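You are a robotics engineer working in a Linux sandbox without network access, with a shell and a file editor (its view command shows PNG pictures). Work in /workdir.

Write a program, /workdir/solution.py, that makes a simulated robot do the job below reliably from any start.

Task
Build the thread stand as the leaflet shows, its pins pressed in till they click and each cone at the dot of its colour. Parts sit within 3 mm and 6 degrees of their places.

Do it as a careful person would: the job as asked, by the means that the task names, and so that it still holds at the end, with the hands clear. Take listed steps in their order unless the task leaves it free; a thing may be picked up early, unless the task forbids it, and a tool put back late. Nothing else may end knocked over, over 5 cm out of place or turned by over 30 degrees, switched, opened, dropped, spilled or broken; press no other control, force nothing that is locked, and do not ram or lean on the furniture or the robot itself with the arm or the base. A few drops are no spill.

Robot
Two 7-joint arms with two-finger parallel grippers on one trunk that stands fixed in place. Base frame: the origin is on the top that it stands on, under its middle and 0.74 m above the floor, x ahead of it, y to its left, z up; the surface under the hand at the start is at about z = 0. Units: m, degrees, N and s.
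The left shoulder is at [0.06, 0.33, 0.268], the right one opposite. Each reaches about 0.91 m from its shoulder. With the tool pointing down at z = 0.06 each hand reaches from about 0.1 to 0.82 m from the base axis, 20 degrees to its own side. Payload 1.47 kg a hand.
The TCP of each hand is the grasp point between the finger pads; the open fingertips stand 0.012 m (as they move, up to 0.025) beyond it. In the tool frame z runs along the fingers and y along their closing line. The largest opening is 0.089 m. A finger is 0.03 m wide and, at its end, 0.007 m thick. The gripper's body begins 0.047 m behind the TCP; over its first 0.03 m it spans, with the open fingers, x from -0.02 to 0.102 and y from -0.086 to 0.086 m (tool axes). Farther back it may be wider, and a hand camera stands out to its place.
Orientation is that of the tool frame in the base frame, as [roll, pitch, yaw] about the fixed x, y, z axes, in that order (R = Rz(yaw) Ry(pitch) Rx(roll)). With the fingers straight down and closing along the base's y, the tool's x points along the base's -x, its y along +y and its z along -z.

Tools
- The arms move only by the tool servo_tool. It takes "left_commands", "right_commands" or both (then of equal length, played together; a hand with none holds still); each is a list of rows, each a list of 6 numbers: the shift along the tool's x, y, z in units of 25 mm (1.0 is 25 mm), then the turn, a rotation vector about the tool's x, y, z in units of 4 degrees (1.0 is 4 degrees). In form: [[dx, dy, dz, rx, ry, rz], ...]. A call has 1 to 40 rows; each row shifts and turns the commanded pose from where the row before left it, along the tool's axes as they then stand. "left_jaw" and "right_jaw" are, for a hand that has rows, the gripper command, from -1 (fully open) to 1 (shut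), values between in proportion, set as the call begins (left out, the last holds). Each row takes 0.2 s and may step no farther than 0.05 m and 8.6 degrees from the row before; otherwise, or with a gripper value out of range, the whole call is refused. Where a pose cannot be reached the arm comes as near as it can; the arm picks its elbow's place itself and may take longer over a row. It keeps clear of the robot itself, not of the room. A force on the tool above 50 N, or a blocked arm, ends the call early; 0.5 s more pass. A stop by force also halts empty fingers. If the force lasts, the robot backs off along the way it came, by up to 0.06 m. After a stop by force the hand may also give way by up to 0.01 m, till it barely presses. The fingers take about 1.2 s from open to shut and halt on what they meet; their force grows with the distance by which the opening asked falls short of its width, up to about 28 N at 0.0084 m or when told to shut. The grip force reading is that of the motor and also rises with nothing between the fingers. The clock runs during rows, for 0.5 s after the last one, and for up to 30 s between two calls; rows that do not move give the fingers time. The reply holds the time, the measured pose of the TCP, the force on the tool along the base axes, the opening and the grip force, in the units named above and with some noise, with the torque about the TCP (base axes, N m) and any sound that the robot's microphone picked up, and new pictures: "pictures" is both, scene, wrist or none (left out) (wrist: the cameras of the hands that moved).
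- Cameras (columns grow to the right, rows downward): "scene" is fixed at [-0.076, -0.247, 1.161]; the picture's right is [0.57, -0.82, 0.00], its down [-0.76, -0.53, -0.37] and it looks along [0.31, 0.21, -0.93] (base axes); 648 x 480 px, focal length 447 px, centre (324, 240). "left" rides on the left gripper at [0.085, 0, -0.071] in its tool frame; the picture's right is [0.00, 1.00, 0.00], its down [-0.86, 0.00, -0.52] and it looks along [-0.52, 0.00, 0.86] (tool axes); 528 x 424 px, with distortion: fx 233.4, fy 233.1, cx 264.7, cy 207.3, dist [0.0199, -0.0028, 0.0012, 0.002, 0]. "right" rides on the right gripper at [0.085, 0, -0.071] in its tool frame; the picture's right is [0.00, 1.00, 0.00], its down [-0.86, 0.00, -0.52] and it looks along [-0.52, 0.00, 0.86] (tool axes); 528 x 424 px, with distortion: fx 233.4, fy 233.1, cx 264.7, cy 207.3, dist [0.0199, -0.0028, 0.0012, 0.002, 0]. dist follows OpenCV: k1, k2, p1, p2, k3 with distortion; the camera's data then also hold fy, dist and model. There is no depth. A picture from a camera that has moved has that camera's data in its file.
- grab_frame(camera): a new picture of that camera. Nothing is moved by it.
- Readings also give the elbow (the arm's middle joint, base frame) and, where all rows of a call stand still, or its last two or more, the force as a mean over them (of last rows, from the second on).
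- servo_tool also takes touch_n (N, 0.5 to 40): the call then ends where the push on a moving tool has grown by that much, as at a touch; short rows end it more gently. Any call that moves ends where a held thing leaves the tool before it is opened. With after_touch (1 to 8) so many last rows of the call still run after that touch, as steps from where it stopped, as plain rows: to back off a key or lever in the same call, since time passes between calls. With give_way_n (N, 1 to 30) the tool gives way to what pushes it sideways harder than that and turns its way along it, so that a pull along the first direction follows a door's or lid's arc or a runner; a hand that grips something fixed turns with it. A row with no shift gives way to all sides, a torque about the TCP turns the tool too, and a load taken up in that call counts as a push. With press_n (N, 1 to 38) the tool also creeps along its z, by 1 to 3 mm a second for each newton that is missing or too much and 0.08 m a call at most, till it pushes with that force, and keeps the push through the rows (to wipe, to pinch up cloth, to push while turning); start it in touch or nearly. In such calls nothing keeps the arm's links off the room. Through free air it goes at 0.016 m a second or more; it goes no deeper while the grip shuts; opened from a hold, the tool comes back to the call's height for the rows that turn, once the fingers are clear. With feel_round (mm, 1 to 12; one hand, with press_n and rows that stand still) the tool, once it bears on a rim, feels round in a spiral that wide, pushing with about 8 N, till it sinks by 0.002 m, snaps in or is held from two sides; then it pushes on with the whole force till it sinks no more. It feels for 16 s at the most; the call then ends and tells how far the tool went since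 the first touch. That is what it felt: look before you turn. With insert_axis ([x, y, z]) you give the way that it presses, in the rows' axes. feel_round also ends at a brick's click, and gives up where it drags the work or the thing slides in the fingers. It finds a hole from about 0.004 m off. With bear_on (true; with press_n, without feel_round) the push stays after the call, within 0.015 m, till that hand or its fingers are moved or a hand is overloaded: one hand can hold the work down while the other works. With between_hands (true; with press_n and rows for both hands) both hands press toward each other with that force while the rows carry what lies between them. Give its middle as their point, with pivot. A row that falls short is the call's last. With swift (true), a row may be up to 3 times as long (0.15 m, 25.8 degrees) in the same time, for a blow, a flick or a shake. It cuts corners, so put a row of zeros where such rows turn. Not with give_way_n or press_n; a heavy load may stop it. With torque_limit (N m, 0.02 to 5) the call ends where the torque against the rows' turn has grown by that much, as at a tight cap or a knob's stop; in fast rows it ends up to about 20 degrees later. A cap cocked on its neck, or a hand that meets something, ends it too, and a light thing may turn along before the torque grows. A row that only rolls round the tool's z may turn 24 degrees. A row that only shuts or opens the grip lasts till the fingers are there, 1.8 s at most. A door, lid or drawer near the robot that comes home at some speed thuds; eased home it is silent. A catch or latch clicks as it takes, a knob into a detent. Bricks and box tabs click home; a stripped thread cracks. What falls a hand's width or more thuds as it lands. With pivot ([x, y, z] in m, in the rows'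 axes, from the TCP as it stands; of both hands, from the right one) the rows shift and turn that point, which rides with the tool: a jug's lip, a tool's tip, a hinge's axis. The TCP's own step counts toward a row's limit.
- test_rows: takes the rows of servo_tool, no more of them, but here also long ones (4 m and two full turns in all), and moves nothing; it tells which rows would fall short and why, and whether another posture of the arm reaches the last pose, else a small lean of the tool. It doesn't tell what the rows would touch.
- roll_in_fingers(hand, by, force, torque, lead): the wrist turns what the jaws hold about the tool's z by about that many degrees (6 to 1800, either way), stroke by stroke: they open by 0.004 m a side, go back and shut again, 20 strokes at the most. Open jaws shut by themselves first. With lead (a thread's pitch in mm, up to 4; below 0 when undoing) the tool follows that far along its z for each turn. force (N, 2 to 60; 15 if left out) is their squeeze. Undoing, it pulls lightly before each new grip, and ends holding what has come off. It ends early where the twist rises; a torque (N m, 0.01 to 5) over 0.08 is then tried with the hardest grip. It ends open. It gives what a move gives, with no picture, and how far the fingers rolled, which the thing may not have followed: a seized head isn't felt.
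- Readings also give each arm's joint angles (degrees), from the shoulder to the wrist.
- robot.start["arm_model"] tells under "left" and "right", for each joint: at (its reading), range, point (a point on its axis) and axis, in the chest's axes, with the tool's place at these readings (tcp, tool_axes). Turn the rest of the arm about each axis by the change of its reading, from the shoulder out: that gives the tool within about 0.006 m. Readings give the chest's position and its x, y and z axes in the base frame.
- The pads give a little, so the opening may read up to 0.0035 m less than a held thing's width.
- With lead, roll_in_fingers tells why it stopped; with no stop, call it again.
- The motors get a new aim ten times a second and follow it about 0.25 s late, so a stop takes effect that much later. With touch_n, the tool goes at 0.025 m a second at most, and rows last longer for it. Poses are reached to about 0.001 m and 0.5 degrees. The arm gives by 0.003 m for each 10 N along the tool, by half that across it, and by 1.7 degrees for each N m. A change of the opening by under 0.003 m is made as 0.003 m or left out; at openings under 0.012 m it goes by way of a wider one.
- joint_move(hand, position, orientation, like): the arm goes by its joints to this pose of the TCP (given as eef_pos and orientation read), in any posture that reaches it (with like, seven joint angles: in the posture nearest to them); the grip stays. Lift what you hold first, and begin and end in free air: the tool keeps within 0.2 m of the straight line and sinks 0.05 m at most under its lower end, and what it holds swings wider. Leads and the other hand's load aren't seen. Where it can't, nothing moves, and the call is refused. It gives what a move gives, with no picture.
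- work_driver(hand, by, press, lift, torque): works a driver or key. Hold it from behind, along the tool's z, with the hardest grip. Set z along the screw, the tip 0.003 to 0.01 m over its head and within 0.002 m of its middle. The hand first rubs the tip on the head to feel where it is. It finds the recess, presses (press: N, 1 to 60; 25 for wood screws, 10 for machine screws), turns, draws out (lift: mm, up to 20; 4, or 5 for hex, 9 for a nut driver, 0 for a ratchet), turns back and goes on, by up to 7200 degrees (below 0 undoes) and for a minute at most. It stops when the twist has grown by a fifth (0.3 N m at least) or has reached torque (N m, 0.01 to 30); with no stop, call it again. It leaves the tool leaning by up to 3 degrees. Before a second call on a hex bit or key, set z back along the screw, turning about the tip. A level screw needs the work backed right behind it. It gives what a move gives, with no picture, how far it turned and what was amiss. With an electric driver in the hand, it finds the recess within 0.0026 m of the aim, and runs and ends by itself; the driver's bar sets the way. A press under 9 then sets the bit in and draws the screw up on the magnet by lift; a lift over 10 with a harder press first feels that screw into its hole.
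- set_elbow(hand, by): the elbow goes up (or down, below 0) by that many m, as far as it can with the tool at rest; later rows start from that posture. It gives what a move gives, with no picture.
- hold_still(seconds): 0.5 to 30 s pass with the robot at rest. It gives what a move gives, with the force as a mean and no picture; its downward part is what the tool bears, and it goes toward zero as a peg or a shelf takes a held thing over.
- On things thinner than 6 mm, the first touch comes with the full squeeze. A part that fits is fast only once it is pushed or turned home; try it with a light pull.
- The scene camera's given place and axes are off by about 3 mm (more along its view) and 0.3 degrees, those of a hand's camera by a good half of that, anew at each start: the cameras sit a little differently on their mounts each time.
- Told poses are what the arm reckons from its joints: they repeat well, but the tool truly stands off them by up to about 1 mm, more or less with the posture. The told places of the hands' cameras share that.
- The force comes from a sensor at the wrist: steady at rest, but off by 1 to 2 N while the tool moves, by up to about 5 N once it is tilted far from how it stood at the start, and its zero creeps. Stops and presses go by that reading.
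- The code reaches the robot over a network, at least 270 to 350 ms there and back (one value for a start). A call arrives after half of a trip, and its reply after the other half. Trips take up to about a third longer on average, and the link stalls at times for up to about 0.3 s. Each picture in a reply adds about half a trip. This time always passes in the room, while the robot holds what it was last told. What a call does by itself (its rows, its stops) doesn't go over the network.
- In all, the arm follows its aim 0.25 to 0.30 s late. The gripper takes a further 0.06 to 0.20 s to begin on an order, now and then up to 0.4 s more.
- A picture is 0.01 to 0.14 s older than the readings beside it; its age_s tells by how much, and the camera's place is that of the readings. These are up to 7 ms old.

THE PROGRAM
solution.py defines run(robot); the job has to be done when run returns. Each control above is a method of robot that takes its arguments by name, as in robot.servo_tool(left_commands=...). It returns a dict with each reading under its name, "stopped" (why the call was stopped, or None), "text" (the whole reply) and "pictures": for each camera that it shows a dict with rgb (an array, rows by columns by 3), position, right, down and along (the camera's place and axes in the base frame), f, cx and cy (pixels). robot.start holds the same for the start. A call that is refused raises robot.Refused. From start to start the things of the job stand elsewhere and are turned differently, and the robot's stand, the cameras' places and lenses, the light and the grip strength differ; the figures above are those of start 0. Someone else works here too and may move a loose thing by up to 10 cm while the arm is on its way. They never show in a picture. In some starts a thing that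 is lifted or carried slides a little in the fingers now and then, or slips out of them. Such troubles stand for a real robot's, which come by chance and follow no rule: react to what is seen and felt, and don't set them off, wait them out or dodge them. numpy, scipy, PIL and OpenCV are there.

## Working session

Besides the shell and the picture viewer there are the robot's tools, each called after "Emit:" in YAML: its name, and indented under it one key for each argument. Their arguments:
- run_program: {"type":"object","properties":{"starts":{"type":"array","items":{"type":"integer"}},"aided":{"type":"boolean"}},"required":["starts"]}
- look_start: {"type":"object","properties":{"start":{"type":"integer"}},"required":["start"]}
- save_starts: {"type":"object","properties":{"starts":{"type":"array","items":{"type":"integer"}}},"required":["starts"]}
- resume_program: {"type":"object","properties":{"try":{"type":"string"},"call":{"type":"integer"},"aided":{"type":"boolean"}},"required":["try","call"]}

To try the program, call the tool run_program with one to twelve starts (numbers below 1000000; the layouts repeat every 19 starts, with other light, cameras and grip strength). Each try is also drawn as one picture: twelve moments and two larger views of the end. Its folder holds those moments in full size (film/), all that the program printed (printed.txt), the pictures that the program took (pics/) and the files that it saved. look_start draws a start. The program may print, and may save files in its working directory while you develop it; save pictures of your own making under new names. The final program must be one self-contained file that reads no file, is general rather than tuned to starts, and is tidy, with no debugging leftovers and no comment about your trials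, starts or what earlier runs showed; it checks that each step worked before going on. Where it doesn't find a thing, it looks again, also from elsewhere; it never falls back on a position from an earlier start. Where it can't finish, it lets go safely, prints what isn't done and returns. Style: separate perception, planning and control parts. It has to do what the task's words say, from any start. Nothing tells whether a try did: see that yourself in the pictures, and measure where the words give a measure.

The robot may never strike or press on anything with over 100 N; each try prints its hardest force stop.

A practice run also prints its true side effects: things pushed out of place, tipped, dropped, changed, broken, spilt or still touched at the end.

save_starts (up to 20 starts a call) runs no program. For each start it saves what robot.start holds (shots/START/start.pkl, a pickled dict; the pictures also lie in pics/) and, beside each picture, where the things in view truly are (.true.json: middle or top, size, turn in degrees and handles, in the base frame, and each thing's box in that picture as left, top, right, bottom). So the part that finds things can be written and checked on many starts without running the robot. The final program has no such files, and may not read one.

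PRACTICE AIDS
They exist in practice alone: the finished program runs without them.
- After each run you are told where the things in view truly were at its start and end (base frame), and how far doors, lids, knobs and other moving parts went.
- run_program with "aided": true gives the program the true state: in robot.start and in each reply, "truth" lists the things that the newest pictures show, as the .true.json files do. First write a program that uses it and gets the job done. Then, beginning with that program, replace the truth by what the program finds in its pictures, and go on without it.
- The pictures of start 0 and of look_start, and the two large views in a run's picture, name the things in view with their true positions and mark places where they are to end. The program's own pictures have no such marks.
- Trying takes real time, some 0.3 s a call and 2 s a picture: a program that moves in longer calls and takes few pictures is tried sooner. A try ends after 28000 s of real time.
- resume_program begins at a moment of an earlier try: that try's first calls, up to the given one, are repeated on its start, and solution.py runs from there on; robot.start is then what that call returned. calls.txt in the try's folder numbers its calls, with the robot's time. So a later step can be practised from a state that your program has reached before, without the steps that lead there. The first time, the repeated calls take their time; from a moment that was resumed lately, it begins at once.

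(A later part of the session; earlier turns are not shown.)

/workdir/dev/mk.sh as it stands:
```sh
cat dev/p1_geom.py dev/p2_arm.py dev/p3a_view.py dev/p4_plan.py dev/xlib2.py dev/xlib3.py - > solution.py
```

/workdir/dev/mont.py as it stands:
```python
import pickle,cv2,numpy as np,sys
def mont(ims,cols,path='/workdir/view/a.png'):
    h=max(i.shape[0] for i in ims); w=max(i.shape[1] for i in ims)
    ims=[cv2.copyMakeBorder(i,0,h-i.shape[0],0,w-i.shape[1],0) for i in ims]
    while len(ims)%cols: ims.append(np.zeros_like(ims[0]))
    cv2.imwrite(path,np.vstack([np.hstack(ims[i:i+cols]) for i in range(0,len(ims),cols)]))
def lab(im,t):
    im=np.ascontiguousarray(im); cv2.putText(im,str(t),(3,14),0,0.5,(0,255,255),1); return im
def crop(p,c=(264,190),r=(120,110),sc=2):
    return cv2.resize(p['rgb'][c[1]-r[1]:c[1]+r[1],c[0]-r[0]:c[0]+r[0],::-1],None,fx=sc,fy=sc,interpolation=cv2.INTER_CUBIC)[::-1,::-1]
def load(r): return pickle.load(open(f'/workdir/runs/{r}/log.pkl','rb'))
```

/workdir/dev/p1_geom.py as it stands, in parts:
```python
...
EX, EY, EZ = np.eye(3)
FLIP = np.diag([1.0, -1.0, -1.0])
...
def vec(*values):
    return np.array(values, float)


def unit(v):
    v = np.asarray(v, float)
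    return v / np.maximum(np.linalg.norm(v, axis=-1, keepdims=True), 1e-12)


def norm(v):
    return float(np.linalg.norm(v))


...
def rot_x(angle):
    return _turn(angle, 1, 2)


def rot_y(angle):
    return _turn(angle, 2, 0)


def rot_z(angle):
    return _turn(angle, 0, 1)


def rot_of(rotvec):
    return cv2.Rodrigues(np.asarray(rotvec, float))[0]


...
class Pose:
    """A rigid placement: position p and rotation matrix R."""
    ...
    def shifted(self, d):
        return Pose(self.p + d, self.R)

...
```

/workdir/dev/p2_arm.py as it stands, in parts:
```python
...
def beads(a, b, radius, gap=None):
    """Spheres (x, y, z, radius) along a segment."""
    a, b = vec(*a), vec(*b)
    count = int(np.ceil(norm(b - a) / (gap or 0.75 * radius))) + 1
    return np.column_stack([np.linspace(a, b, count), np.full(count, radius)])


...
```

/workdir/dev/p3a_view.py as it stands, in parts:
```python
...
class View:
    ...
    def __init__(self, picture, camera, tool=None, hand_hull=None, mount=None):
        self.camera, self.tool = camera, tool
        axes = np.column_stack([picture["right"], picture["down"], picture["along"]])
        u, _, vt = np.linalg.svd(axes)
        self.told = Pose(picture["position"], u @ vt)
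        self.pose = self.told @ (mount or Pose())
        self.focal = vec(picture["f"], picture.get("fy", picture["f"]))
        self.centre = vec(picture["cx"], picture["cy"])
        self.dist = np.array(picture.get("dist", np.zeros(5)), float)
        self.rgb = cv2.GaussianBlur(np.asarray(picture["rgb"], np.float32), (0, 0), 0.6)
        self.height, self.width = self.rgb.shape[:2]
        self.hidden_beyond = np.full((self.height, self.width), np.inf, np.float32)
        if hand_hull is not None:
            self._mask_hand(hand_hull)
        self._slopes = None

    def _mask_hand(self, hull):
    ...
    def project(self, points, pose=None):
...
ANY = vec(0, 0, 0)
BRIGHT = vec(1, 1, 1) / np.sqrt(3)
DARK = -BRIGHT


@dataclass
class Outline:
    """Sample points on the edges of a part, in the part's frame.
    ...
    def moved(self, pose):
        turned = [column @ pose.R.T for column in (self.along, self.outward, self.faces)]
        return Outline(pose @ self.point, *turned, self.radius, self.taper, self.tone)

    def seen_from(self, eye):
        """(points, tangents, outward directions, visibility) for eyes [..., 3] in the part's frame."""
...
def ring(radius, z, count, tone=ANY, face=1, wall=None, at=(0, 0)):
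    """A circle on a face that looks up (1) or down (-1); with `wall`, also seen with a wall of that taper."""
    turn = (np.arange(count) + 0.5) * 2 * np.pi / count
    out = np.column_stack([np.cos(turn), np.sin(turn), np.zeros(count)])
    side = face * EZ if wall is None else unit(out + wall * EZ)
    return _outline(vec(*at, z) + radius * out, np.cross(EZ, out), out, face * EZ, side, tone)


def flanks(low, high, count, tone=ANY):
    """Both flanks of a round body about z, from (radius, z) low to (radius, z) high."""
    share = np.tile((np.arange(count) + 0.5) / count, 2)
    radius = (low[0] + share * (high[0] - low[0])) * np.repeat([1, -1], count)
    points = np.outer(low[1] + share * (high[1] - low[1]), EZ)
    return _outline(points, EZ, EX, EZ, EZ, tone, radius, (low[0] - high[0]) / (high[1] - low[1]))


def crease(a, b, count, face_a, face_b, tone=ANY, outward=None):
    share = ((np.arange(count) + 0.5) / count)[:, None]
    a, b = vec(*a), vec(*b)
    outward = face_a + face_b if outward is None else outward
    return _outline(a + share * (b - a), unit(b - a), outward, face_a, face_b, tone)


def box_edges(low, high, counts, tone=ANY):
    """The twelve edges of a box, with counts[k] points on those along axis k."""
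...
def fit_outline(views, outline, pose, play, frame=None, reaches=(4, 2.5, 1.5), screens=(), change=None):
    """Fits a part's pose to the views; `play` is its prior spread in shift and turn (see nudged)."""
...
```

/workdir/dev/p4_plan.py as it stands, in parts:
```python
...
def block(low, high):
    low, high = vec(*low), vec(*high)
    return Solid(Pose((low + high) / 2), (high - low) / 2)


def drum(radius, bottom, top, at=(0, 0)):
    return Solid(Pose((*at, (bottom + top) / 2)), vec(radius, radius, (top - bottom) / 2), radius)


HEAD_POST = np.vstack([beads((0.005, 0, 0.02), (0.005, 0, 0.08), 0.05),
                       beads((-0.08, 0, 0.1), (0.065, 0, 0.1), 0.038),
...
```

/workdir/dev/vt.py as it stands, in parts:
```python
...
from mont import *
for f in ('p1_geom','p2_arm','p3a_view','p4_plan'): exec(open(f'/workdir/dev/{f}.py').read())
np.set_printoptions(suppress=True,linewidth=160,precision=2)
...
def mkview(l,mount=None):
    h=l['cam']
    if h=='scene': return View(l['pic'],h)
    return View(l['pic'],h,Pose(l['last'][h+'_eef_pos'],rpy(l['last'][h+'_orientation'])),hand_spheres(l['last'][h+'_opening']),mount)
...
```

View /workdir/view/a.png

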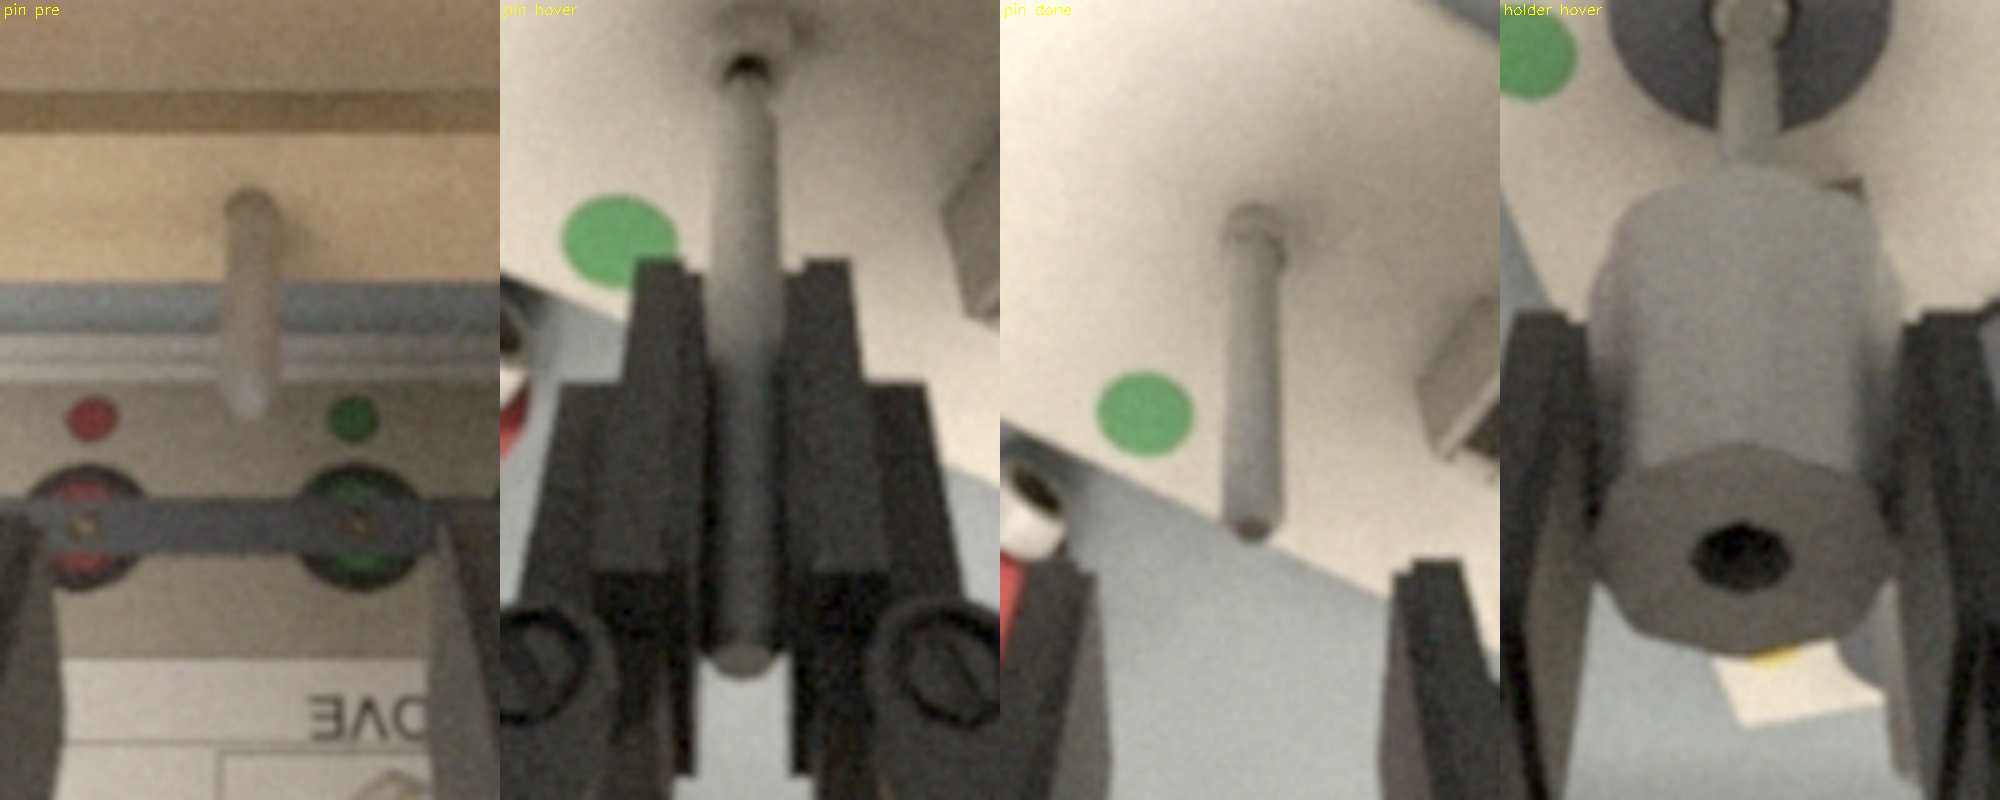

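View /workdir/view/b.png

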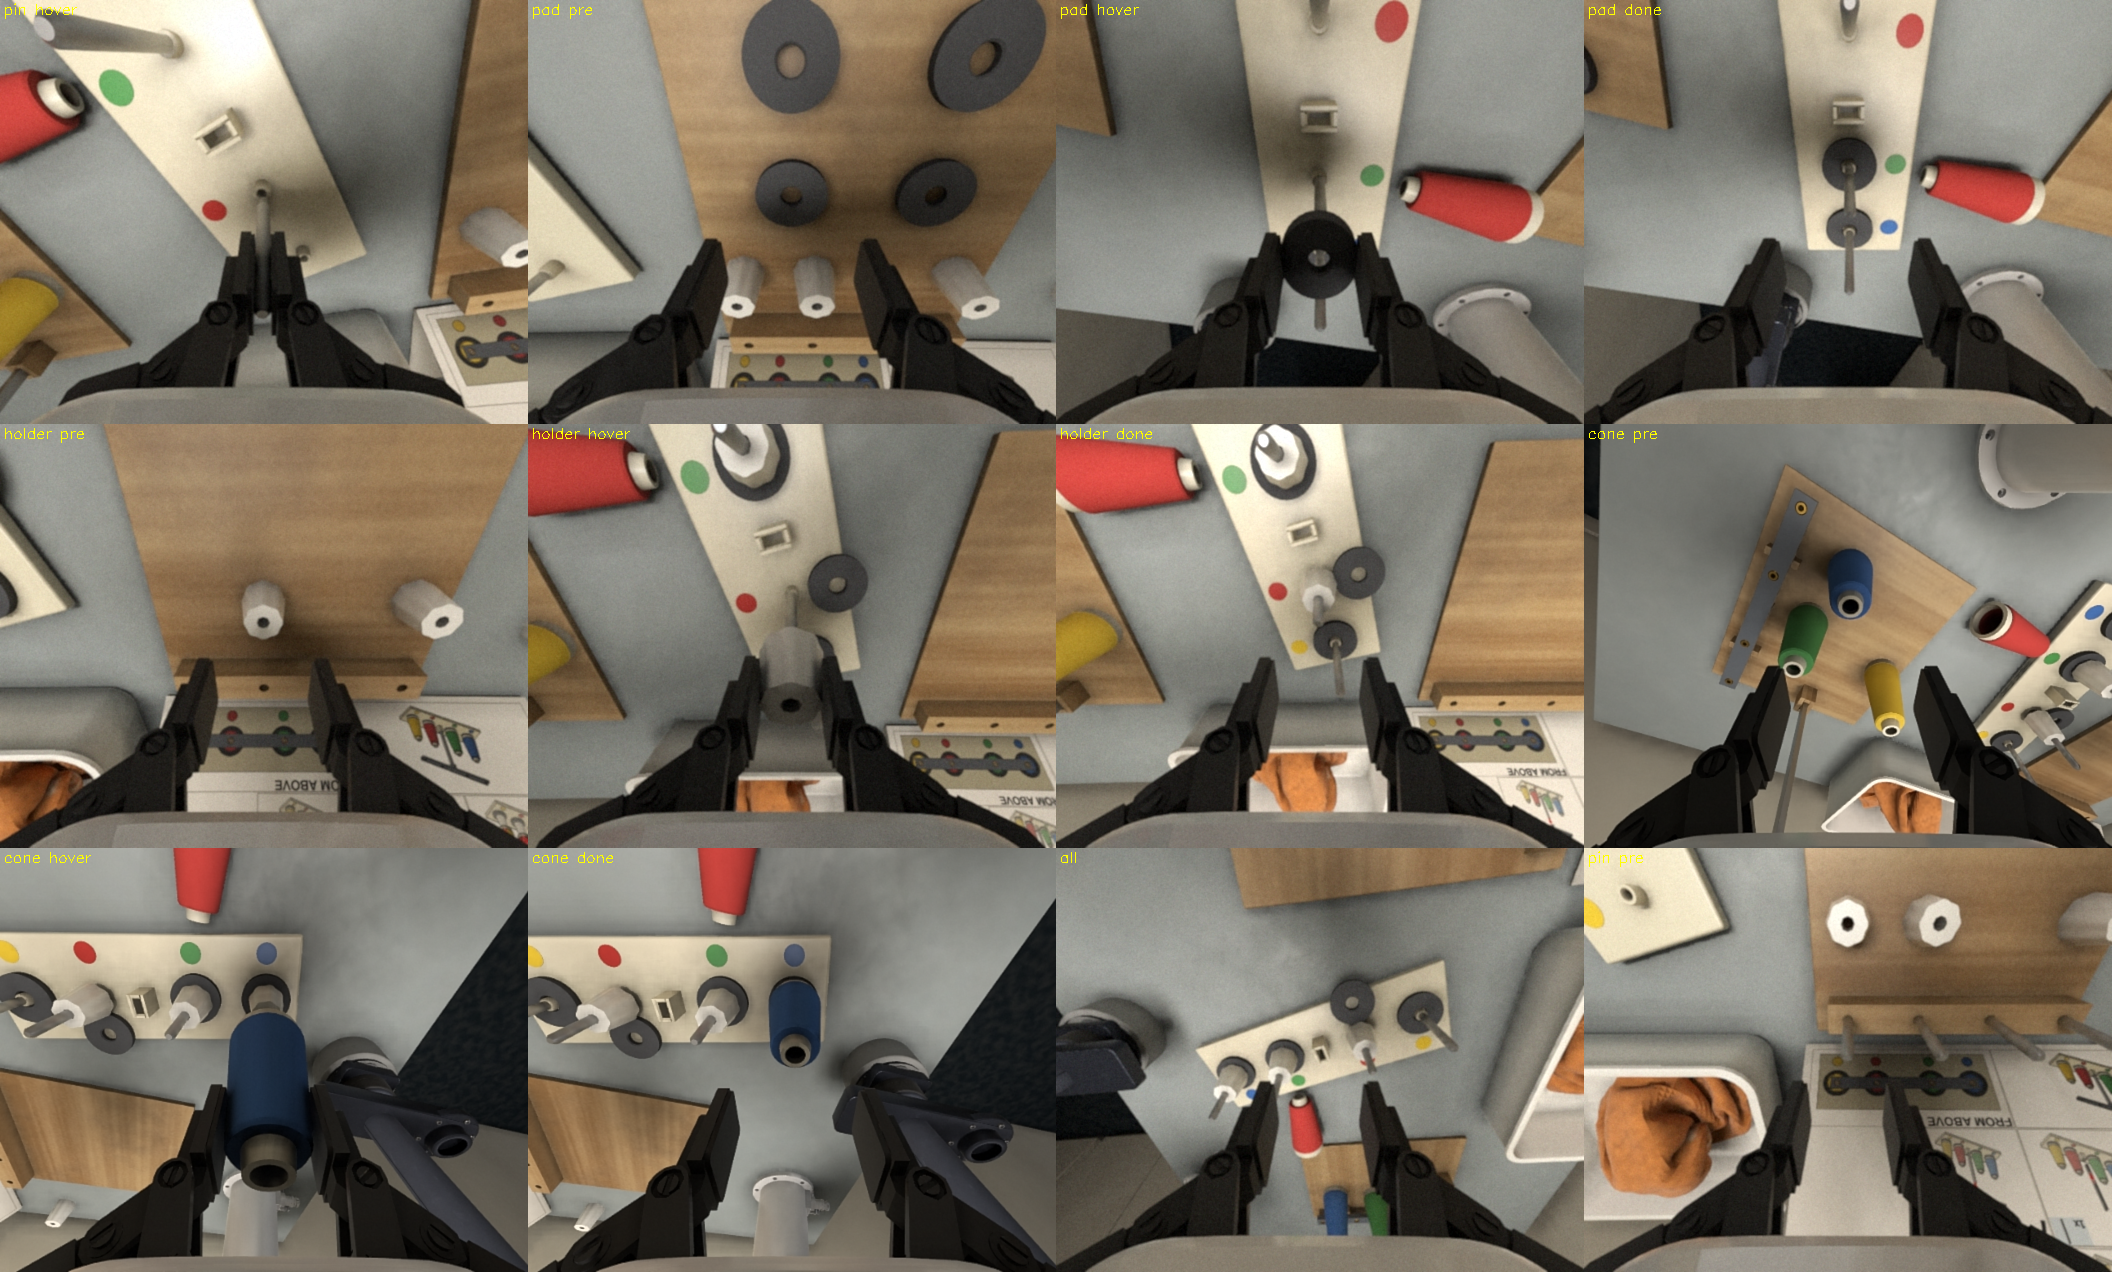

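```bash
cd /workdir; python3 - <<'E'
import re
s=open('dev/p4_plan.py').read()
a=s.index('@dataclass\nclass Solid'); b=s.index('HEAD_POST =')
solid=s[a:b]
s=s[:a]+s[b:]
open('dev/p4_plan.py','w').write(s)
g=open('dev/p1_geom.py').read().rstrip('\n')+'\n\n\n'+solid.rstrip('\n')+'\n\n\n'
open('dev/p1_geom.py','w').write(g)
E
cat > dev/p3b_parts.py <<'E'
# =====================================================================================
# Perception: the parts and the boards that they come on
# =====================================================================================

STATIONS = (-0.135, -0.055, 0.055, 0.135)
DOT_Y, PLATE_TOP, BOSS_TOP, SOCKET_TOP, BOARD_TOP = -0.048, 0.017, 0.029, 0.047, 0.009


def joined(outlines):
    outlines = list(outlines)
    return sum(outlines[1:], outlines[0])


def rim(low, high, z, counts, tone=ANY, face=1):
    """The four edges of a level rectangle."""
    (x0, y0), (x1, y1), up = low, high, face * EZ
    return joined([crease((x0, y0, z), (x1, y0, z), counts[0], up, up, tone, -EY),
                   crease((x0, y1, z), (x1, y1, z), counts[0], up, up, tone, EY),
                   crease((x0, y0, z), (x0, y1, z), counts[1], up, up, tone, -EX),
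                   crease((x1, y0, z), (x1, y1, z), counts[1], up, up, tone, EX)])


def on_its_side(height, middle, slope=0.0):
    """Rest of a part whose axis lies along -x, its point at `middle` being `height` over the top."""
    return Pose((0, 0, height), rot_y(-np.pi / 2 - slope)) @ Pose((0, 0, -middle))


@dataclass(eq=False)
class Kind:
    """A kind of thing. Its frame lies in the middle of its foot, with z up as it is built in."""
    name: str
    outline: Outline
    solids: list
    rests: dict
    height: float = 0.0
    is_round: bool = False
    hull: np.ndarray = None
    cell: float = 0.0015
    least_support: float = 0.5

    @property
    def radius(self):
        return max(norm(s.half[:2]) if not s.corner else s.corner for s in self.solids)


PIN = Kind(
    "spool pin",
    flanks((0.0045, 0.014), (0.0045, 0.091), 12) + flanks((0.0038, 0.002), (0.0038, 0.011), 2)
    + ring(0.0027, 0.097, 6) + ring(0.0033, 0.0, 6, face=-1, wall=0),
    [drum(0.0045, 0, 0.097)], {"lying": on_its_side(0.0045, 0.0485)}, 0.097, True,
    beads((0, 0, 0.004), (0, 0, 0.093), 0.005, 0.008))

PAD = Kind(
    "felt pad",
    ring(0.0268, 0.008, 32) + ring(0.0085, 0.008, 12) + ring(0.0268, 0.0, 32, face=-1, wall=0),
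    [drum(0.027, 0, 0.008)], {"standing": Pose()}, 0.008, True,
    np.array([(0.022 * np.cos(a), 0.022 * np.sin(a), 0.004, 0.006) for a in np.arange(16) * np.pi / 8]))

HOLDER = Kind(
    "cone holder",
    ring(0.0143, 0.04, 20) + ring(0.0048, 0.04, 12, DARK) + flanks((0.0185, 0.002), (0.0146, 0.038), 5)
    + ring(0.0187, 0.0, 20, face=-1, wall=0.1),
    [drum(0.0195, 0, 0.02), drum(0.0172, 0.02, 0.04)],
    {"standing": Pose(), "lying": on_its_side(0.016, 0.02, 0.105), "upside down": Pose((0, 0, 0.04), FLIP)},
    0.04, True, np.array([(0, 0, 0.012, 0.0215), (0, 0, 0.028, 0.018)]))

CONE = Kind(
    "cone",
    ring(0.011, 0.11, 16, wall=0) + ring(0.0072, 0.11, 14, DARK) + ring(0.0188, 0.099, 20, wall=0.1)
    + flanks((0.0272, 0.014), (0.019, 0.097), 12) + ring(0.0255, 0.0, 20, face=-1, wall=0.1),
    [drum(0.028, 0, 0.035), drum(0.0255, 0.035, 0.068), drum(0.0222, 0.068, 0.1), drum(0.0115, 0.1, 0.11)],
    {"standing": Pose(), "lying": on_its_side(0.0225, 0.055, 0.095)}, 0.11, True,
    np.array([(0, 0, z, 0.0295 - 0.1 * z) for z in (0.018, 0.036, 0.054, 0.072, 0.092)]
             + [(0.02 * np.cos(a), 0.02 * np.sin(a), 0.006, 0.008) for a in np.arange(10) * np.pi / 5]))

MAST = Kind(
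    "mast", box_edges((-0.004, -0.008, 0), (0.004, 0.008, 0.2), (2, 3, 14)),
    [block((-0.004, -0.008, 0), (0.004, 0.008, 0.2))],
    {"lying": on_its_side(0.004, 0.1), "on edge": on_its_side(0.008, 0.1) @ Pose(R=rot_z(np.pi / 2))},
    0.2, False, beads((0, 0, 0.008), (0, 0, 0.192), 0.009, 0.01), 0.002)

GUIDE = Kind(
    "guide",
    box_edges((-0.148, -0.0125, 0.018), (0.148, 0.0125, 0.026), (16, 3, 0))
    + joined(ring(0.0052, 0.0265, 8, at=(x, 0)) for x in STATIONS)
    + rim((-0.0085, -0.0125), (0.0085, 0.0125), 0, (2, 3), face=-1)
    + rim((-0.0048, -0.0088), (0.0048, 0.0088), 0, (2, 3), face=-1),
    [block((-0.148, -0.0125, 0.018), (0.148, 0.0125, 0.027)), block((-0.0085, -0.0125, 0), (0.0085, 0.0125, 0.018))],
    {"standing": Pose(), "upside down": Pose((0, 0, 0.0265), FLIP),
     "on edge": Pose((0, 0.013, 0.0125), rot_x(np.pi / 2))}, 0.026, False,
    np.vstack([beads((-0.142, y, 0.022), (0.142, y, 0.022), 0.008, 0.014) for y in (-0.006, 0.006)]
              + [beads((0, -0.004, 0.009), (0, 0.004, 0.009), 0.011)]), 0.003)

BASE_MARKS = joined(ring(0.011, PLATE_TOP, 24, DARK, at=(x, DOT_Y)) for x in STATIONS)
BOSS_HOLES = [ring(0.00407, BOSS_TOP, 10, DARK, at=(x, 0)) for x in STATIONS]
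BASE = Kind(
    "base", BASE_MARKS + rim((-0.1725, -0.066), (0.1725, 0.054), PLATE_TOP, (16, 6), BRIGHT),
    [block((-0.1725, -0.066, 0), (0.1725, 0.054, PLATE_TOP)), block((-0.0085, -0.0125, 0), (0.0085, 0.0125, SOCKET_TOP))]
    + [drum(0.007, 0, BOSS_TOP, (x, 0)) for x in STATIONS], {"standing": Pose()}, cell=0.004)

BOARD_EDGES = rim((-0.16, -0.135), (0.16, 0.135), BOARD_TOP, (20, 16))
BOARD_SLAB = block((-0.16, -0.135, 0), (0.16, 0.135, BOARD_TOP))
PIN_BOARD = Kind(
    "pin board", BOARD_EDGES + rim((0.12, -0.1175), (0.15, 0.1175), 0.038, (2, 14)),
    [BOARD_SLAB, block((0.12, -0.1175, 0), (0.15, 0.1175, 0.038))], {"standing": Pose()}, cell=0.004,
    least_support=0.4)
CONE_BOARD = Kind(
    "cone board", BOARD_EDGES + rim((0.11, 0.0055), (0.14, 0.0345), 0.038, (2, 2)),
    [BOARD_SLAB, block((0.11, 0.005, 0), (0.14, 0.035, 0.04))]
    + [block((x - 0.006, -0.123, 0), (x + 0.006, -0.079, 0.03)) for x in (-0.075, 0.075)],
    {"standing": Pose()}, cell=0.004, least_support=0.4)
SLOTS = {PIN: (PIN_BOARD, [Pose((0.135, y, BOARD_TOP)) for y in (-0.1005, -0.0335, 0.0335, 0.1005)]),
         MAST: (CONE_BOARD, [Pose((0.125, 0.02, BOARD_TOP), rot_z(np.pi / 2))])}


@dataclass(eq=False)
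class Thing:
    """A thing as it was last seen."""
    kind: Kind
    pose: Pose
    rest: str = "standing"
    support: float = 0.0
    colour: np.ndarray = None

    @property
    def middle(self):
        return self.pose @ vec(0, 0, self.kind.height / 2)

    @property
    def solids(self):
        return [solid.moved(self.pose) for solid in self.kind.solids]


E
cat > dev/p3c_find.py <<'E'
# =====================================================================================
# Perception: finding things on the table
# =====================================================================================


class TopView:
    """The edges of several pictures, laid onto level planes over a patch of the table."""

    def __init__(self, views, low, high, cell):
        self.views, self.cell = views, cell
        self.grid = np.stack(np.meshgrid(np.arange(low[0], high[0], cell), np.arange(low[1], high[1], cell),
                                         indexing="ij"), -1).astype(np.float32)
        self._planes = {}

    def _edges_of(self, view, z):
        shape = self.grid.shape[:2]
        points = np.dstack([self.grid[::4, ::4], np.full(self.grid[::4, ::4].shape[:2], z)])
        sparse = np.dstack([view.project(points), unit(view.pose.p - points)[..., 2]]).astype(np.float32)
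        rows, columns = np.indices(shape, np.float32) / 4
        u, v, steepness = cv2.split(cv2.remap(sparse, columns, rows, cv2.INTER_LINEAR, borderMode=cv2.BORDER_REPLICATE))
        seen = (cv2.remap(view.clear, u, v, cv2.INTER_NEAREST) > 0) & (steepness > 0.5)
        blur = 0.4 * self.cell * view.focal[0] / max(view.pose.p[2] - z, 0.05)
        image = cv2.remap(cv2.GaussianBlur(np.log(view.rgb + 20), (0, 0), blur), u, v, cv2.INTER_LINEAR)
        image = cv2.GaussianBlur(image, (0, 0), 0.7)
        gx, gy = cv2.Sobel(image, cv2.CV_32F, 0, 1, scale=1 / 8), cv2.Sobel(image, cv2.CV_32F, 1, 0, scale=1 / 8)
        mean = np.full((1, 3), 1 / 3)
        xx, yy, xy = (cv2.transform(product, mean) for product in (gx * gx, gy * gy, gx * gy))
        energy = xx + yy + np.float32(0.015 ** 2)
        length = np.sqrt(energy)
        return np.stack([cv2.transform(gx, mean) / length, cv2.transform(gy, mean) / length,
                         (xx - yy) / energy, 2 * xy / energy, np.ones_like(energy)]) * seen

    def planes(self, z):
        """Brightness slope (2) and doubled edge direction (2) at a height, as a mean over the views."""
        level = round(z / 0.0045)
        if level not in self._planes:
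            total = sum(self._edges_of(view, 0.0045 * level) for view in self.views)
            self._planes[level] = total[:4] / np.maximum(total[4], 1)
        return self._planes[level]

    def scores(self, outline, most=56):
        """How well the outline, seen from above, fits with its origin over each cell."""
        points, along, outward, visible = outline.seen_from(vec(0, 0, 10))
        chosen = np.flatnonzero(visible & (np.abs(along[:, 2]) < 0.5))
        chosen = chosen[np.linspace(0, len(chosen) - 1, min(most, len(chosen))).round().astype(int)]
        total = np.zeros(self.grid.shape[:2], np.float32)
        for k in chosen:
            normal = unit(vec(along[k, 1], -along[k, 0]))
            nx, ny = normal if normal @ outward[k, :2] > 0 else -normal
            sign = np.sign(outline.tone[k].sum())
            terms = ((0, -sign * nx), (1, -sign * ny)) if sign else ((2, nx * nx - ny * ny), (3, 2 * nx * ny))
            shift = np.round(points[k, :2] / self.cell).astype(int)
            source, target = (tuple(slice(max(s * d, 0), max(size + min(s * d, 0), 0))
                                    for d, size in zip(shift, total.shape)) for s in (1, -1))
            if total[target].size:
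                for plane, weight in terms:
                    cv2.scaleAdd(self.planes(points[k, 2])[plane][source], weight, total[target], total[target])
        return total / len(chosen)

    def peaks(self, kind, poses, count):
        """The best places of a kind of thing that stands in one of the poses, shifted over the patch."""
        best, which = np.full(self.grid.shape[:2], -1, np.float32), np.zeros(self.grid.shape[:2], int)
        for index, pose in enumerate(poses):
            score = self.scores(kind.outline.moved(pose))
            which[score > best] = index
            best = np.maximum(best, score)
        tops = np.argwhere((best == ndimage.maximum_filter(best, 7)) & (best > 0.2))
        tops = tops[np.argsort(-best[tuple(tops.T)])[:count]]
        return [poses[which[i, j]].shifted(vec(*self.grid[i, j], 0)) for i, j in tops]


def headings_for(kind, rest):
    """The turns about the vertical under which a thing at rest has to be looked for."""
    if kind.is_round and rest != "lying":
        return [0.0]
    length = max(kind.height / 2, kind.radius)
    span = {BASE: 2 * np.pi, HOLDER: 2 * np.pi, CONE: 2 * np.pi}.get(kind, 2 * np.pi if rest == "on edge" else np.pi)
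    turns = np.arange(0, span, 2.5 * kind.cell / length)
    return turns[turns < 0.9] - 0.45 if kind in (PIN_BOARD, CONE_BOARD) else turns


def play_of(kind, rest, shift, rise):
    """Prior spread of a resting thing's pose, in shift and turn."""
    if kind.is_round and rest != "lying":
        return vec(shift, shift, rise, 0, 0, 0)
    turn = shift / max(kind.height / 2, kind.radius)
    tilt = 0 if kind in (BASE, PIN_BOARD, CONE_BOARD) else min(turn, 0.04)
    return vec(shift, shift, rise, tilt, tilt, turn)


def refit(views, thing, shift, rise, screens=(), outline=None, reaches=None):
    """The thing, fitted to the views from where it is thought to be."""
    if reaches is None:
        depth = min(norm(view.pose.p - thing.middle) for view in views)
        reaches = np.geomspace(np.clip(1.5 * shift * views[0].focal[0] / depth, 2, 10), 1.5, 3)
    fit = fit_outline(views, outline or thing.kind.outline, thing.pose, play_of(thing.kind, thing.rest, shift, rise),
                      Pose(thing.middle), reaches, screens)
    return Thing(thing.kind, fit.pose, thing.rest, fit.support, thing.colour)


def search(views, kind, rest, low, high, levels=(0.0,), count=8, screens=()):
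    """Things of a kind that may be in a patch of the table, best first."""
    margin = max(kind.height / 2, kind.radius)
    top = TopView(views, vec(*low) - margin, vec(*high) + margin, kind.cell)
    poses = [Pose((0, 0, level), rot_z(turn)) @ kind.rests[rest]
             for level in levels for turn in headings_for(kind, rest)]
    found = [refit(views, Thing(kind, pose, rest), 2 * kind.cell, 0.004, screens)
             for pose in top.peaks(kind, poses, count)]
    return sorted(found, key=lambda thing: -thing.support)


E
python3 - <<'E'
s=open('/workdir/dev/p3a_view.py').read()
s=s.replace("""        self._slopes = None
""","""        self.clear = cv2.erode(np.isinf(self.hidden_beyond).astype(np.uint8), np.ones((5, 5)), borderValue=0)
""")
open('/workdir/dev/p3a_view.py','w').write(s)
s=open('/workdir/dev/vt.py').read()
s=s.replace("('p1_geom','p2_arm','p3a_view','p4_plan')","('p1_geom','p2_arm','p3a_view','p3b_parts','p3c_find','p4_plan')")
s+='''
def calibrated(s):
    """views by name with mounts from the printed calibration, and merged truth"""
    import re
    L=load(f'010_start{s}'); txt=open(f'/workdir/runs/010_start{s}/printed.txt').read(); M={}
    for h,b in re.findall(r'calib (\\w+) \\[([^\\]]*)\\]',txt):
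        c=np.array(b.split(),float)/1e3; M[h]=Pose(c[6:9],rot_of(c[9:]))
    T={}
    for l in L:
        for t in l['truth'] or []: T[(t['name'],tuple(t['centre']))]=t
    V={}
    for l in L:
        if l['cam']!='scene': V.setdefault((l['name'],l['cam']),[]).append(mkview(l,M[l['cam']] if l['name'] not in('start','wide') else None))
    return V,list(T.values())
S12=(19,20,21,22,23,25,27,28,29,31,32,34)
'''
open('/workdir/dev/vt.py','w').write(s)
E
cat > /tmp/a.py <<'E'
exec(open('/workdir/dev/vt.py').read())
for s in S12[:12]:
    V,T=calibrated(s); out=[]
    for kind,key,lo,hi in ((BASE,('wide','right'),(0.1,-0.35),(0.5,0.3)),(BASE,('start','right'),(0.1,-0.35),(0.5,0.3)),(CONE_BOARD,('wide','right'),(0.2,-0.6),(0.5,0)),(PIN_BOARD,('start','left'),(0.2,0),(0.5,0.6)),(PIN_BOARD,('wide','left'),(0.2,0),(0.5,0.6))):
        t=time.time(); F=search(V[key],kind,'standing',lo,hi,count=4)
        out.append('%s %s'%(kind.name[:4],' '.join('(%.3f %.3f %d) %.2f'%(*f.pose.p[:2],np.degrees(f.pose.yaw),f.support) if i==0 else '%.2f'%f.support for i,f in enumerate(F[:3])))+' %.1fs'%(time.time()-t))
    print(s,' | '.join(out))
E
python3 /tmp/a.py
```

```text
19 base (0.241 -0.022 -18) 0.90 0.66 0.37 0.2s | base (0.663 0.180 -113) 0.33 0.30 0.26 0.2s | cone (0.361 -0.407 0) 0.83 0.47 0.47 0.1s | pin  (0.396 0.263 0) 0.80 0.70 0.61 0.1s | pin  (0.364 0.266 0) 0.82 0.67 0.63 0.1s
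20 base (0.301 -0.096 -17) 0.89 0.64 0.30 0.2s | base (0.631 -0.016 -89) 0.38 0.31 0.25 0.2s | cone (0.351 -0.452 -1) 0.53 0.47 0.45 0.1s | pin  (0.376 0.212 0) 0.76 0.65 0.62 0.1s | pin  (0.369 0.214 0) 0.75 0.64 0.50 0.1s
21 base (0.280 -0.073 139) 0.91 0.67 0.32 0.2s | base (0.640 0.023 -89) 0.40 0.33 0.32 0.2s | cone (0.360 -0.403 1) 0.84 0.51 0.36 0.1s | pin  (0.395 0.265 0) 0.75 0.70 0.65 0.1s | pin  (0.366 0.265 0) 0.82 0.60 0.54 0.1s
22 base (0.278 -0.048 -18) 0.92 0.68 0.27 0.2s | base (0.450 -0.160 -38) 0.33 0.26 0.24 0.2s | cone (0.312 -0.457 0) 0.76 0.65 0.61 0.1s | pin  (0.283 0.213 0) 0.68 0.66 0.65 0.1s | pin  (0.314 0.212 0) 0.78 0.62 0.47 0.1s
23 base (0.285 0.107 -27) 0.91 0.69 0.39 0.2s | base (0.562 0.147 111) 0.43 0.43 0.41 0.2s | cone (0.365 -0.204 0) 0.83 0.57 0.53 0.1s | pin  (0.364 0.468 0) 0.78 0.62 0.61 0.1s | pin  (0.366 0.468 0) 0.80 0.62 0.59 0.1s
25 base (0.275 -0.121 78) 0.93 0.71 0.29 0.2s | base (0.632 -0.010 -92) 0.35 0.33 0.32 0.2s | cone (0.368 -0.456 0) 0.77 0.57 0.38 0.1s | pin  (0.397 0.213 0) 0.71 0.69 0.61 0.1s | pin  (0.368 0.214 0) 0.79 0.71 0.64 0.1s
27 base (0.287 0.086 160) 0.89 0.80 0.36 0.2s | base (0.287 0.084 160) 0.90 0.29 0.26 0.2s | cone (0.360 -0.202 0) 0.89 0.63 0.56 0.1s | pin  (0.397 0.463 0) 0.75 0.74 0.66 0.1s | pin  (0.363 0.465 0) 0.80 0.68 0.63 0.1s
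28 base (0.301 0.095 150) 0.90 0.81 0.39 0.2s | base (0.302 0.096 150) 0.92 0.47 0.33 0.2s | cone (0.366 -0.205 0) 0.81 0.41 0.38 0.1s | pin  (0.363 0.463 0) 0.72 0.63 0.58 0.1s | pin  (0.363 0.465 0) 0.78 0.61 0.58 0.1s
29 base (0.255 -0.018 -150) 0.92 0.71 0.34 0.2s | base (0.571 0.257 -94) 0.36 0.35 0.30 0.2s | cone (0.309 -0.354 -1) 0.83 0.58 0.44 0.1s | pin  (0.313 0.316 0) 0.79 0.73 0.51 0.1s | pin  (0.315 0.316 0) 0.79 0.68 0.59 0.1s
31 base (0.277 -0.055 -164) 0.92 0.34 0.34 0.2s | base (0.544 -0.051 0) 0.25 0.20 0.17 0.2s | cone (0.316 -0.349 1) 0.87 0.54 0.50 0.1s | pin  (0.288 0.316 0) 0.73 0.67 0.65 0.1s | pin  (0.317 0.317 0) 0.77 0.64 0.58 0.1s
32 base (0.317 -0.170 -89) 0.91 0.65 0.22 0.2s | base (0.653 -0.102 -64) 0.32 0.26 0.16 0.2s | cone (0.367 -0.504 0) 0.74 0.63 0.53 0.1s | pin  (0.372 0.166 0) 0.72 0.63 0.56 0.1s | pin  (0.365 0.163 0) 0.76 0.60 0.43 0.1s
34 base (0.293 0.097 171) 0.88 0.81 0.46 0.2s | base (0.479 0.067 170) 0.51 0.33 0.23 0.2s | cone (0.366 -0.205 0) 0.92 0.51 0.33 0.1s | pin  (0.395 0.463 0) 0.71 0.68 0.58 0.1s | pin  (0.365 0.464 0) 0.77 0.61 0.59 0.1s
```

```bash
cd /workdir; python3 - <<'E'
s=open('dev/p3a_view.py').read()
s=s.replace("DARK = -BRIGHT\n","DARK = -BRIGHT\nWARM = vec(1, 0, -1) / np.sqrt(2)\n")
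open('dev/p3a_view.py','w').write(s)
s=open('dev/p3b_parts.py').read()
s=s.replace("BOARD_TOP, (20, 16))","BOARD_TOP, (20, 16), WARM)")
open('dev/p3b_parts.py','w').write(s)
s=open('dev/p3c_find.py').read()
a=s.index("        mean = np.full((1, 3), 1 / 3)"); b=s.index("    def planes(self, z):")
s=s[:a]+'''        xx, yy, xy = (cv2.transform(product, np.full((1, 3), 1 / 3)) for product in (gx * gx, gy * gy, gx * gy))
        energy = xx + yy + np.float32(0.015 ** 2)
        planes = [(xx - yy) / energy, 2 * xy / energy]
        for tone in (BRIGHT, WARM):
            sx, sy = cv2.transform(gx, tone[None]), cv2.transform(gy, tone[None])
            length = np.sqrt(sx * sx + sy * sy + np.float32(0.025 ** 2))
            planes += [sx / length, sy / length]
        return np.stack(planes + [np.ones_like(energy)]) * seen

'''+s[b:]
s=s.replace('"""Brightness slope (2) and doubled edge direction (2) at a height, as a mean over the views."""','"""Doubled edge direction, slope of brightness and slope of warmth at a height, as means over the views."""')
s=s.replace("total[:4] / np.maximum(total[4], 1)","total[:-1] / np.maximum(total[-1], 1)")
s=s.replace("""            sign = np.sign(outline.tone[k].sum())
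            terms = ((0, -sign * nx), (1, -sign * ny)) if sign else ((2, nx * nx - ny * ny), (3, 2 * nx * ny))
""","""            bright, warm = outline.tone[k] @ BRIGHT, outline.tone[k] @ WARM
            weights = (0, 0, -bright * nx, -bright * ny, -warm * nx, -warm * ny) if outline.tone[k].any() else (
                nx * nx - ny * ny, 2 * nx * ny)
""")
s=s.replace("""            if total[target].size:
                for plane, weight in terms:
                    cv2.scaleAdd(self.planes(points[k, 2])[plane][source], weight, total[target], total[target])
""","""            for plane, weight in zip(self.planes(points[k, 2]), weights):
                if abs(weight) > 0.01 and total[target].size:
                    cv2.scaleAdd(plane[source], weight, total[target], total[target])
""")
open('dev/p3c_find.py','w').write(s)
E
cat > /tmp/a.py <<'E'
exec(open('/workdir/dev/vt.py').read())
for s in S12[:12]:
    V,T=calibrated(s); out=[]
    for kind,key,lo,hi in ((CONE_BOARD,('wide','right'),(0.2,-0.6),(0.5,0)),(PIN_BOARD,('start','left'),(0.2,0),(0.5,0.6)),(PIN_BOARD,('wide','left'),(0.2,0),(0.5,0.6))):
        t=time.time(); F=search(V[key],kind,'standing',lo,hi,count=4)
        out.append('%s %s'%(kind.name[:4],' '.join('(%.3f %.3f %d) %.2f'%(*f.pose.p[:2],np.degrees(f.pose.yaw),f.support) if i==0 else '%.2f'%f.support for i,f in enumerate(F[:3])))+' %.1fs'%(time.time()-t))
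    print(s,' | '.join(out))
E
python3 /tmp/a.py
cat > /tmp/b.py <<'E'
exec(open('/workdir/dev/vt.py').read())
def err(f,T,name):
    c=[vec(*t['centre']) for t in T if name in t['name']]; e=min((f.middle-x for x in c),key=norm); return e*1e3
for s in S12[:12]:
    V,T=calibrated(s); print('--',s)
    for kind,rest,h,name,lv in ((PAD,'standing','left','pad',(0,.009)),(HOLDER,'standing','left','holder',(0,.009)),(CONE,'standing','right','overlock',(0,.009)),(CONE,'lying','right','overlock',(0,)),(GUIDE,'standing','right','thread guide',(0,.009)),(GUIDE,'upside down','right','thread guide',(0,))):
        lo,hi=((0.1,0),(0.55,0.75)) if h=='left' else ((0.0,-0.7),(0.55,0.1))
        t=time.time(); F=search(V['scan',h],kind,rest,lo,hi,lv,count=7)
        print('  ',kind.name[-6:],rest[:5],' '.join('%.2f%s'%(f.support,'*%.1f'%norm(err(f,T,name)) if norm(err(f,T,name))<8 else '') for f in F),'%.1fs'%(time.time()-t))
E
python3 /tmp/b.py
```

```text
19 cone (0.361 -0.406 0) 0.87 0.42 0.39 0.1s | pin  (0.366 0.263 0) 0.70 0.58 0.56 0.1s | pin  (0.364 0.265 0) 0.83 0.53 0.50 0.1s
20 cone (0.363 0.215 0) 0.92 0.73 0.32 0.1s | pin  (0.375 0.212 0) 0.76 0.63 0.62 0.1s | pin  (0.368 0.214 0) 0.79 0.53 0.49 0.1s
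21 cone (0.359 -0.402 1) 0.86 0.39 0.36 0.1s | pin  (0.364 0.265 0) 0.75 0.59 0.58 0.1s | pin  (0.365 0.265 0) 0.83 0.50 0.49 0.1s
22 cone (0.314 -0.456 0) 0.91 0.52 0.50 0.1s | pin  (0.312 0.213 0) 0.69 0.51 0.38 0.1s | pin  (0.314 0.212 0) 0.80 0.49 0.46 0.1s
23 cone (0.364 -0.204 0) 0.87 0.56 0.49 0.1s | pin  (0.363 0.467 0) 0.78 0.68 0.64 0.1s | pin  (0.366 0.467 0) 0.86 0.57 0.50 0.1s
25 cone (0.369 0.216 0) 0.96 0.86 0.51 0.1s | pin  (0.366 0.213 0) 0.72 0.61 0.59 0.1s | pin  (0.367 0.214 0) 0.81 0.54 0.52 0.1s
27 cone (0.359 -0.203 0) 0.91 0.58 0.52 0.1s | pin  (0.364 0.464 0) 0.75 0.65 0.60 0.1s | pin  (0.363 0.465 0) 0.84 0.53 0.50 0.1s
28 cone (0.365 -0.205 0) 0.78 0.38 0.37 0.1s | pin  (0.373 0.464 0) 0.74 0.64 0.59 0.1s | pin  (0.363 0.465 0) 0.83 0.54 0.49 0.1s
29 cone (0.309 -0.353 -1) 0.85 0.54 0.49 0.1s | pin  (0.313 0.316 0) 0.81 0.58 0.55 0.1s | pin  (0.314 0.316 0) 0.82 0.55 0.50 0.1s
31 cone (0.317 -0.348 0) 0.89 0.56 0.52 0.1s | pin  (0.318 0.317 0) 0.69 0.59 0.55 0.1s | pin  (0.316 0.317 0) 0.81 0.53 0.50 0.1s
32 cone (0.366 0.164 0) 0.88 0.68 0.41 0.1s | pin  (0.372 0.166 0) 0.74 0.63 0.60 0.1s | pin  (0.365 0.163 0) 0.80 0.50 0.48 0.1s
34 cone (0.365 -0.206 0) 0.90 0.54 0.38 0.1s | pin  (0.365 0.463 0) 0.71 0.59 0.57 0.1s | pin  (0.365 0.464 0) 0.82 0.55 0.51 0.1s
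-- 19
   lt pad stand 0.65*4.6 0.65*4.1 0.62*2.3 0.49*2.5 0.37 0.35 0.34 0.1s
   holder stand 0.81*1.3 0.80*1.2 0.80*1.5 0.51*4.1 0.26 0.21 0.16 0.2s
   cone stand 0.82*0.9 0.81*1.3 0.79*0.9 0.23 0.22 0.19 0.18 0.3s
   cone lying 0.82*1.4 0.59 0.57 0.44 0.37 0.37 0.34 0.7s
   guide stand 0.78*0.6 0.56 0.54 0.53 0.51 0.37 0.35 0.4s
   guide upsid 0.47*7.4 0.46 0.45 0.44 0.41 0.36 0.32 0.3s
-- 20
   lt pad stand 0.67*6.7 0.67*3.2 0.65*6.0 0.63*3.9 0.40 0.38 0.36 0.1s
   holder stand 0.87*0.4 0.86*0.5 0.82*1.4 0.79*0.5 0.42 0.35 0.28 0.1s
   cone stand 0.83*1.2 0.80*0.4 0.80*1.0 0.77*0.7 0.25 0.25 0.23 0.2s
   cone lying 0.43 0.40 0.36 0.35 0.34 0.34 0.29 0.6s
   guide stand 0.68*0.8 0.63 0.53 0.52 0.41 0.38 0.38 0.4s
   guide upsid 0.59 0.57 0.56 0.56 0.51 0.50 0.44 0.2s
-- 21
   lt pad stand 0.68*2.7 0.66*4.3 0.64*3.2 0.63*2.8 0.39 0.37 0.30 0.1s
   holder stand 0.86*1.4 0.84*0.9 0.79*1.7 0.70*1.3 0.45 0.37 0.22 0.1s
   cone stand 0.74*2.2 0.73*1.3 0.72*1.5 0.71*0.9 0.22 0.21 0.19 0.2s
   cone lying 0.67 0.57 0.37 0.37 0.37 0.35 0.34 0.6s
   guide stand 0.56 0.33 0.30 0.27 0.23 0.22 0.16 0.4s
   guide upsid 0.70*6.2 0.50 0.45 0.30 0.27 0.25 0.23 0.2s
-- 22
   lt pad stand 0.67*2.8 0.66*7.5 0.63*3.5 0.63*3.2 0.35 0.33 0.20 0.1s
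   holder stand 0.82*0.5 0.78*1.2 0.78*1.4 0.66*1.4 0.41 0.36 0.27 0.1s
   cone stand 0.83*1.7 0.79*0.9 0.78*1.6 0.77*1.1 0.19 0.16 0.15 0.2s
   cone lying 0.67 0.42 0.42 0.41 0.35 0.31 0.29 0.6s
   guide stand 0.77*0.7 0.56 0.50 0.45 0.41 0.34 0.27 0.4s
   guide upsid 0.38 0.34 0.32 0.32 0.27 0.25 0.24 0.3s
-- 23
   lt pad stand 0.67*4.8 0.66*2.5 0.64*3.6 0.63*2.8 0.37 0.34 0.31 0.1s
   holder stand 0.88*1.2 0.87*1.0 0.86*1.1 0.85*1.0 0.23 0.23 0.13 0.1s
   cone stand 0.87*1.3 0.85*0.7 0.85*0.5 0.81*0.5 0.19 0.17 0.16 0.2s
   cone lying 0.54 0.45 0.42 0.37 0.35 0.34 0.32 0.6s
   guide stand 0.77*1.1 0.56 0.53 0.49 0.48 0.48 0.33 0.4s
   guide upsid 0.45 0.43 0.41*6.1 0.39 0.37 0.36 0.30 0.3s
-- 25
   lt pad stand 0.68*2.1 0.68*4.5 0.66*3.3 0.66*2.9 0.43 0.42 0.37 0.1s
   holder stand 0.89*0.5 0.86*0.6 0.85*0.6 0.81*0.6 0.41 0.39 0.36 0.1s
   cone stand 0.80*1.5 0.80*0.5 0.78*0.7 0.77*0.9 0.29 0.23 0.22 0.2s
   cone lying 0.39 0.37 0.37 0.35 0.33 0.32 0.24 0.6s
   guide stand 0.75*2.3 0.55 0.53 0.52 0.51 0.49 0.49 0.4s
   guide upsid 0.58 0.56 0.54 0.52 0.51 0.51 0.50 0.2s
-- 27
   lt pad stand 0.70*4.4 0.68*1.7 0.66*2.4 0.62*2.6 0.36 0.35 0.32 0.1s
   holder stand 0.86*0.9 0.85*1.3 0.85*0.7 0.65*1.2 0.36 0.31 0.31 0.1s
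   cone stand 0.87*1.6 0.87*1.6 0.84*1.2 0.84*1.4 0.82*1.4 0.23 0.22 0.2s
   cone lying 0.64 0.44 0.39 0.37 0.36 0.34 0.32 0.6s
   guide stand 0.76*1.4 0.57 0.50 0.49 0.48 0.30 0.30 0.4s
   guide upsid 0.44 0.42 0.36 0.35 0.34 0.31 0.24 0.3s
-- 28
   lt pad stand 0.70*3.2 0.70*4.2 0.67*3.7 0.66*2.9 0.36 0.32 0.30 0.1s
   holder stand 0.84*1.9 0.81*1.5 0.78*1.9 0.67*1.0 0.33 0.30 0.23 0.1s
   cone stand 0.85*1.7 0.82*1.4 0.82*1.1 0.80*1.2 0.28 0.19 0.18 0.2s
   cone lying 0.52 0.45 0.43 0.36 0.35 0.35 0.26 0.6s
   guide stand 0.78*1.2 0.50 0.48 0.47 0.45 0.43 0.31 0.4s
   guide upsid 0.47 0.44 0.38 0.34 0.33 0.32 0.32 0.3s
-- 29
   lt pad stand 0.71*5.7 0.68*2.2 0.68*2.7 0.64*3.2 0.35 0.29 0.27 0.1s
   holder stand 0.87*0.9 0.86*0.9 0.84*0.8 0.65*1.0 0.45 0.43 0.33 0.1s
   cone stand 0.80*0.6 0.80*1.3 0.78*0.5 0.74*1.6 0.29 0.24 0.18 0.2s
   cone lying 0.38 0.37 0.36 0.35 0.30 0.27 0.26 0.6s
   guide stand 0.72*1.6 0.54 0.49 0.49 0.44 0.35 0.31 0.4s
   guide upsid 0.44 0.42 0.40 0.40*7.1 0.32 0.29 0.29 0.2s
-- 31
   lt pad stand 0.66*3.0 0.66*3.8 0.61*5.1 0.56*3.6 0.40 0.38 0.38 0.1s
   holder stand 0.82*1.6 0.82*1.7 0.78*1.6 0.65*1.4 0.40 0.40 0.38 0.1s
   cone stand 0.77*1.1 0.73*1.7 0.73*1.1 0.72*0.8 0.27 0.24 0.24 0.2s
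   cone lying 0.46 0.39 0.34 0.32 0.30 0.30 0.28 0.6s
   guide stand 0.79*1.3 0.54 0.52 0.50 0.49 0.33 0.33 0.4s
   guide upsid 0.35 0.32 0.32 0.27 0.23 0.23 0.22 0.2s
-- 32
   lt pad stand 0.66*2.0 0.66*0.7 0.64*1.3 0.64*2.5 0.34 0.34 0.33 0.1s
   holder stand 0.76*1.3 0.74*1.1 0.73*2.9 0.71*1.4 0.38 0.28 0.26 0.1s
   cone stand 0.83*1.6 0.82*1.3 0.82*0.6 0.79*1.5 0.24 0.23 0.14 0.2s
   cone lying 0.37 0.36 0.34 0.34 0.34 0.32 0.18 0.6s
   guide stand 0.71*1.1 0.49 0.48 0.48 0.48 0.47 0.47 0.4s
   guide upsid 0.56 0.55 0.52 0.52 0.51 0.51 0.48 0.2s
-- 34
   lt pad stand 0.70*2.6 0.68*3.7 0.68*3.3 0.67*2.8 0.38 0.38 0.34 0.1s
   holder stand 0.87*0.5 0.81*1.3 0.80*0.7 0.72*0.5 0.36 0.34 0.29 0.2s
   cone stand 0.85*2.1 0.82*0.6 0.82*1.0 0.63*3.7 0.28 0.26 0.21 0.2s
   cone lying 0.62 0.60 0.56*1.8 0.50 0.45 0.44 0.43 0.6s
   guide stand 0.80*1.4 0.57 0.51 0.51 0.50 0.38 0.31 0.4s
   guide upsid 0.44 0.44 0.41*4.9 0.40 0.38 0.37 0.33 0.3s
```

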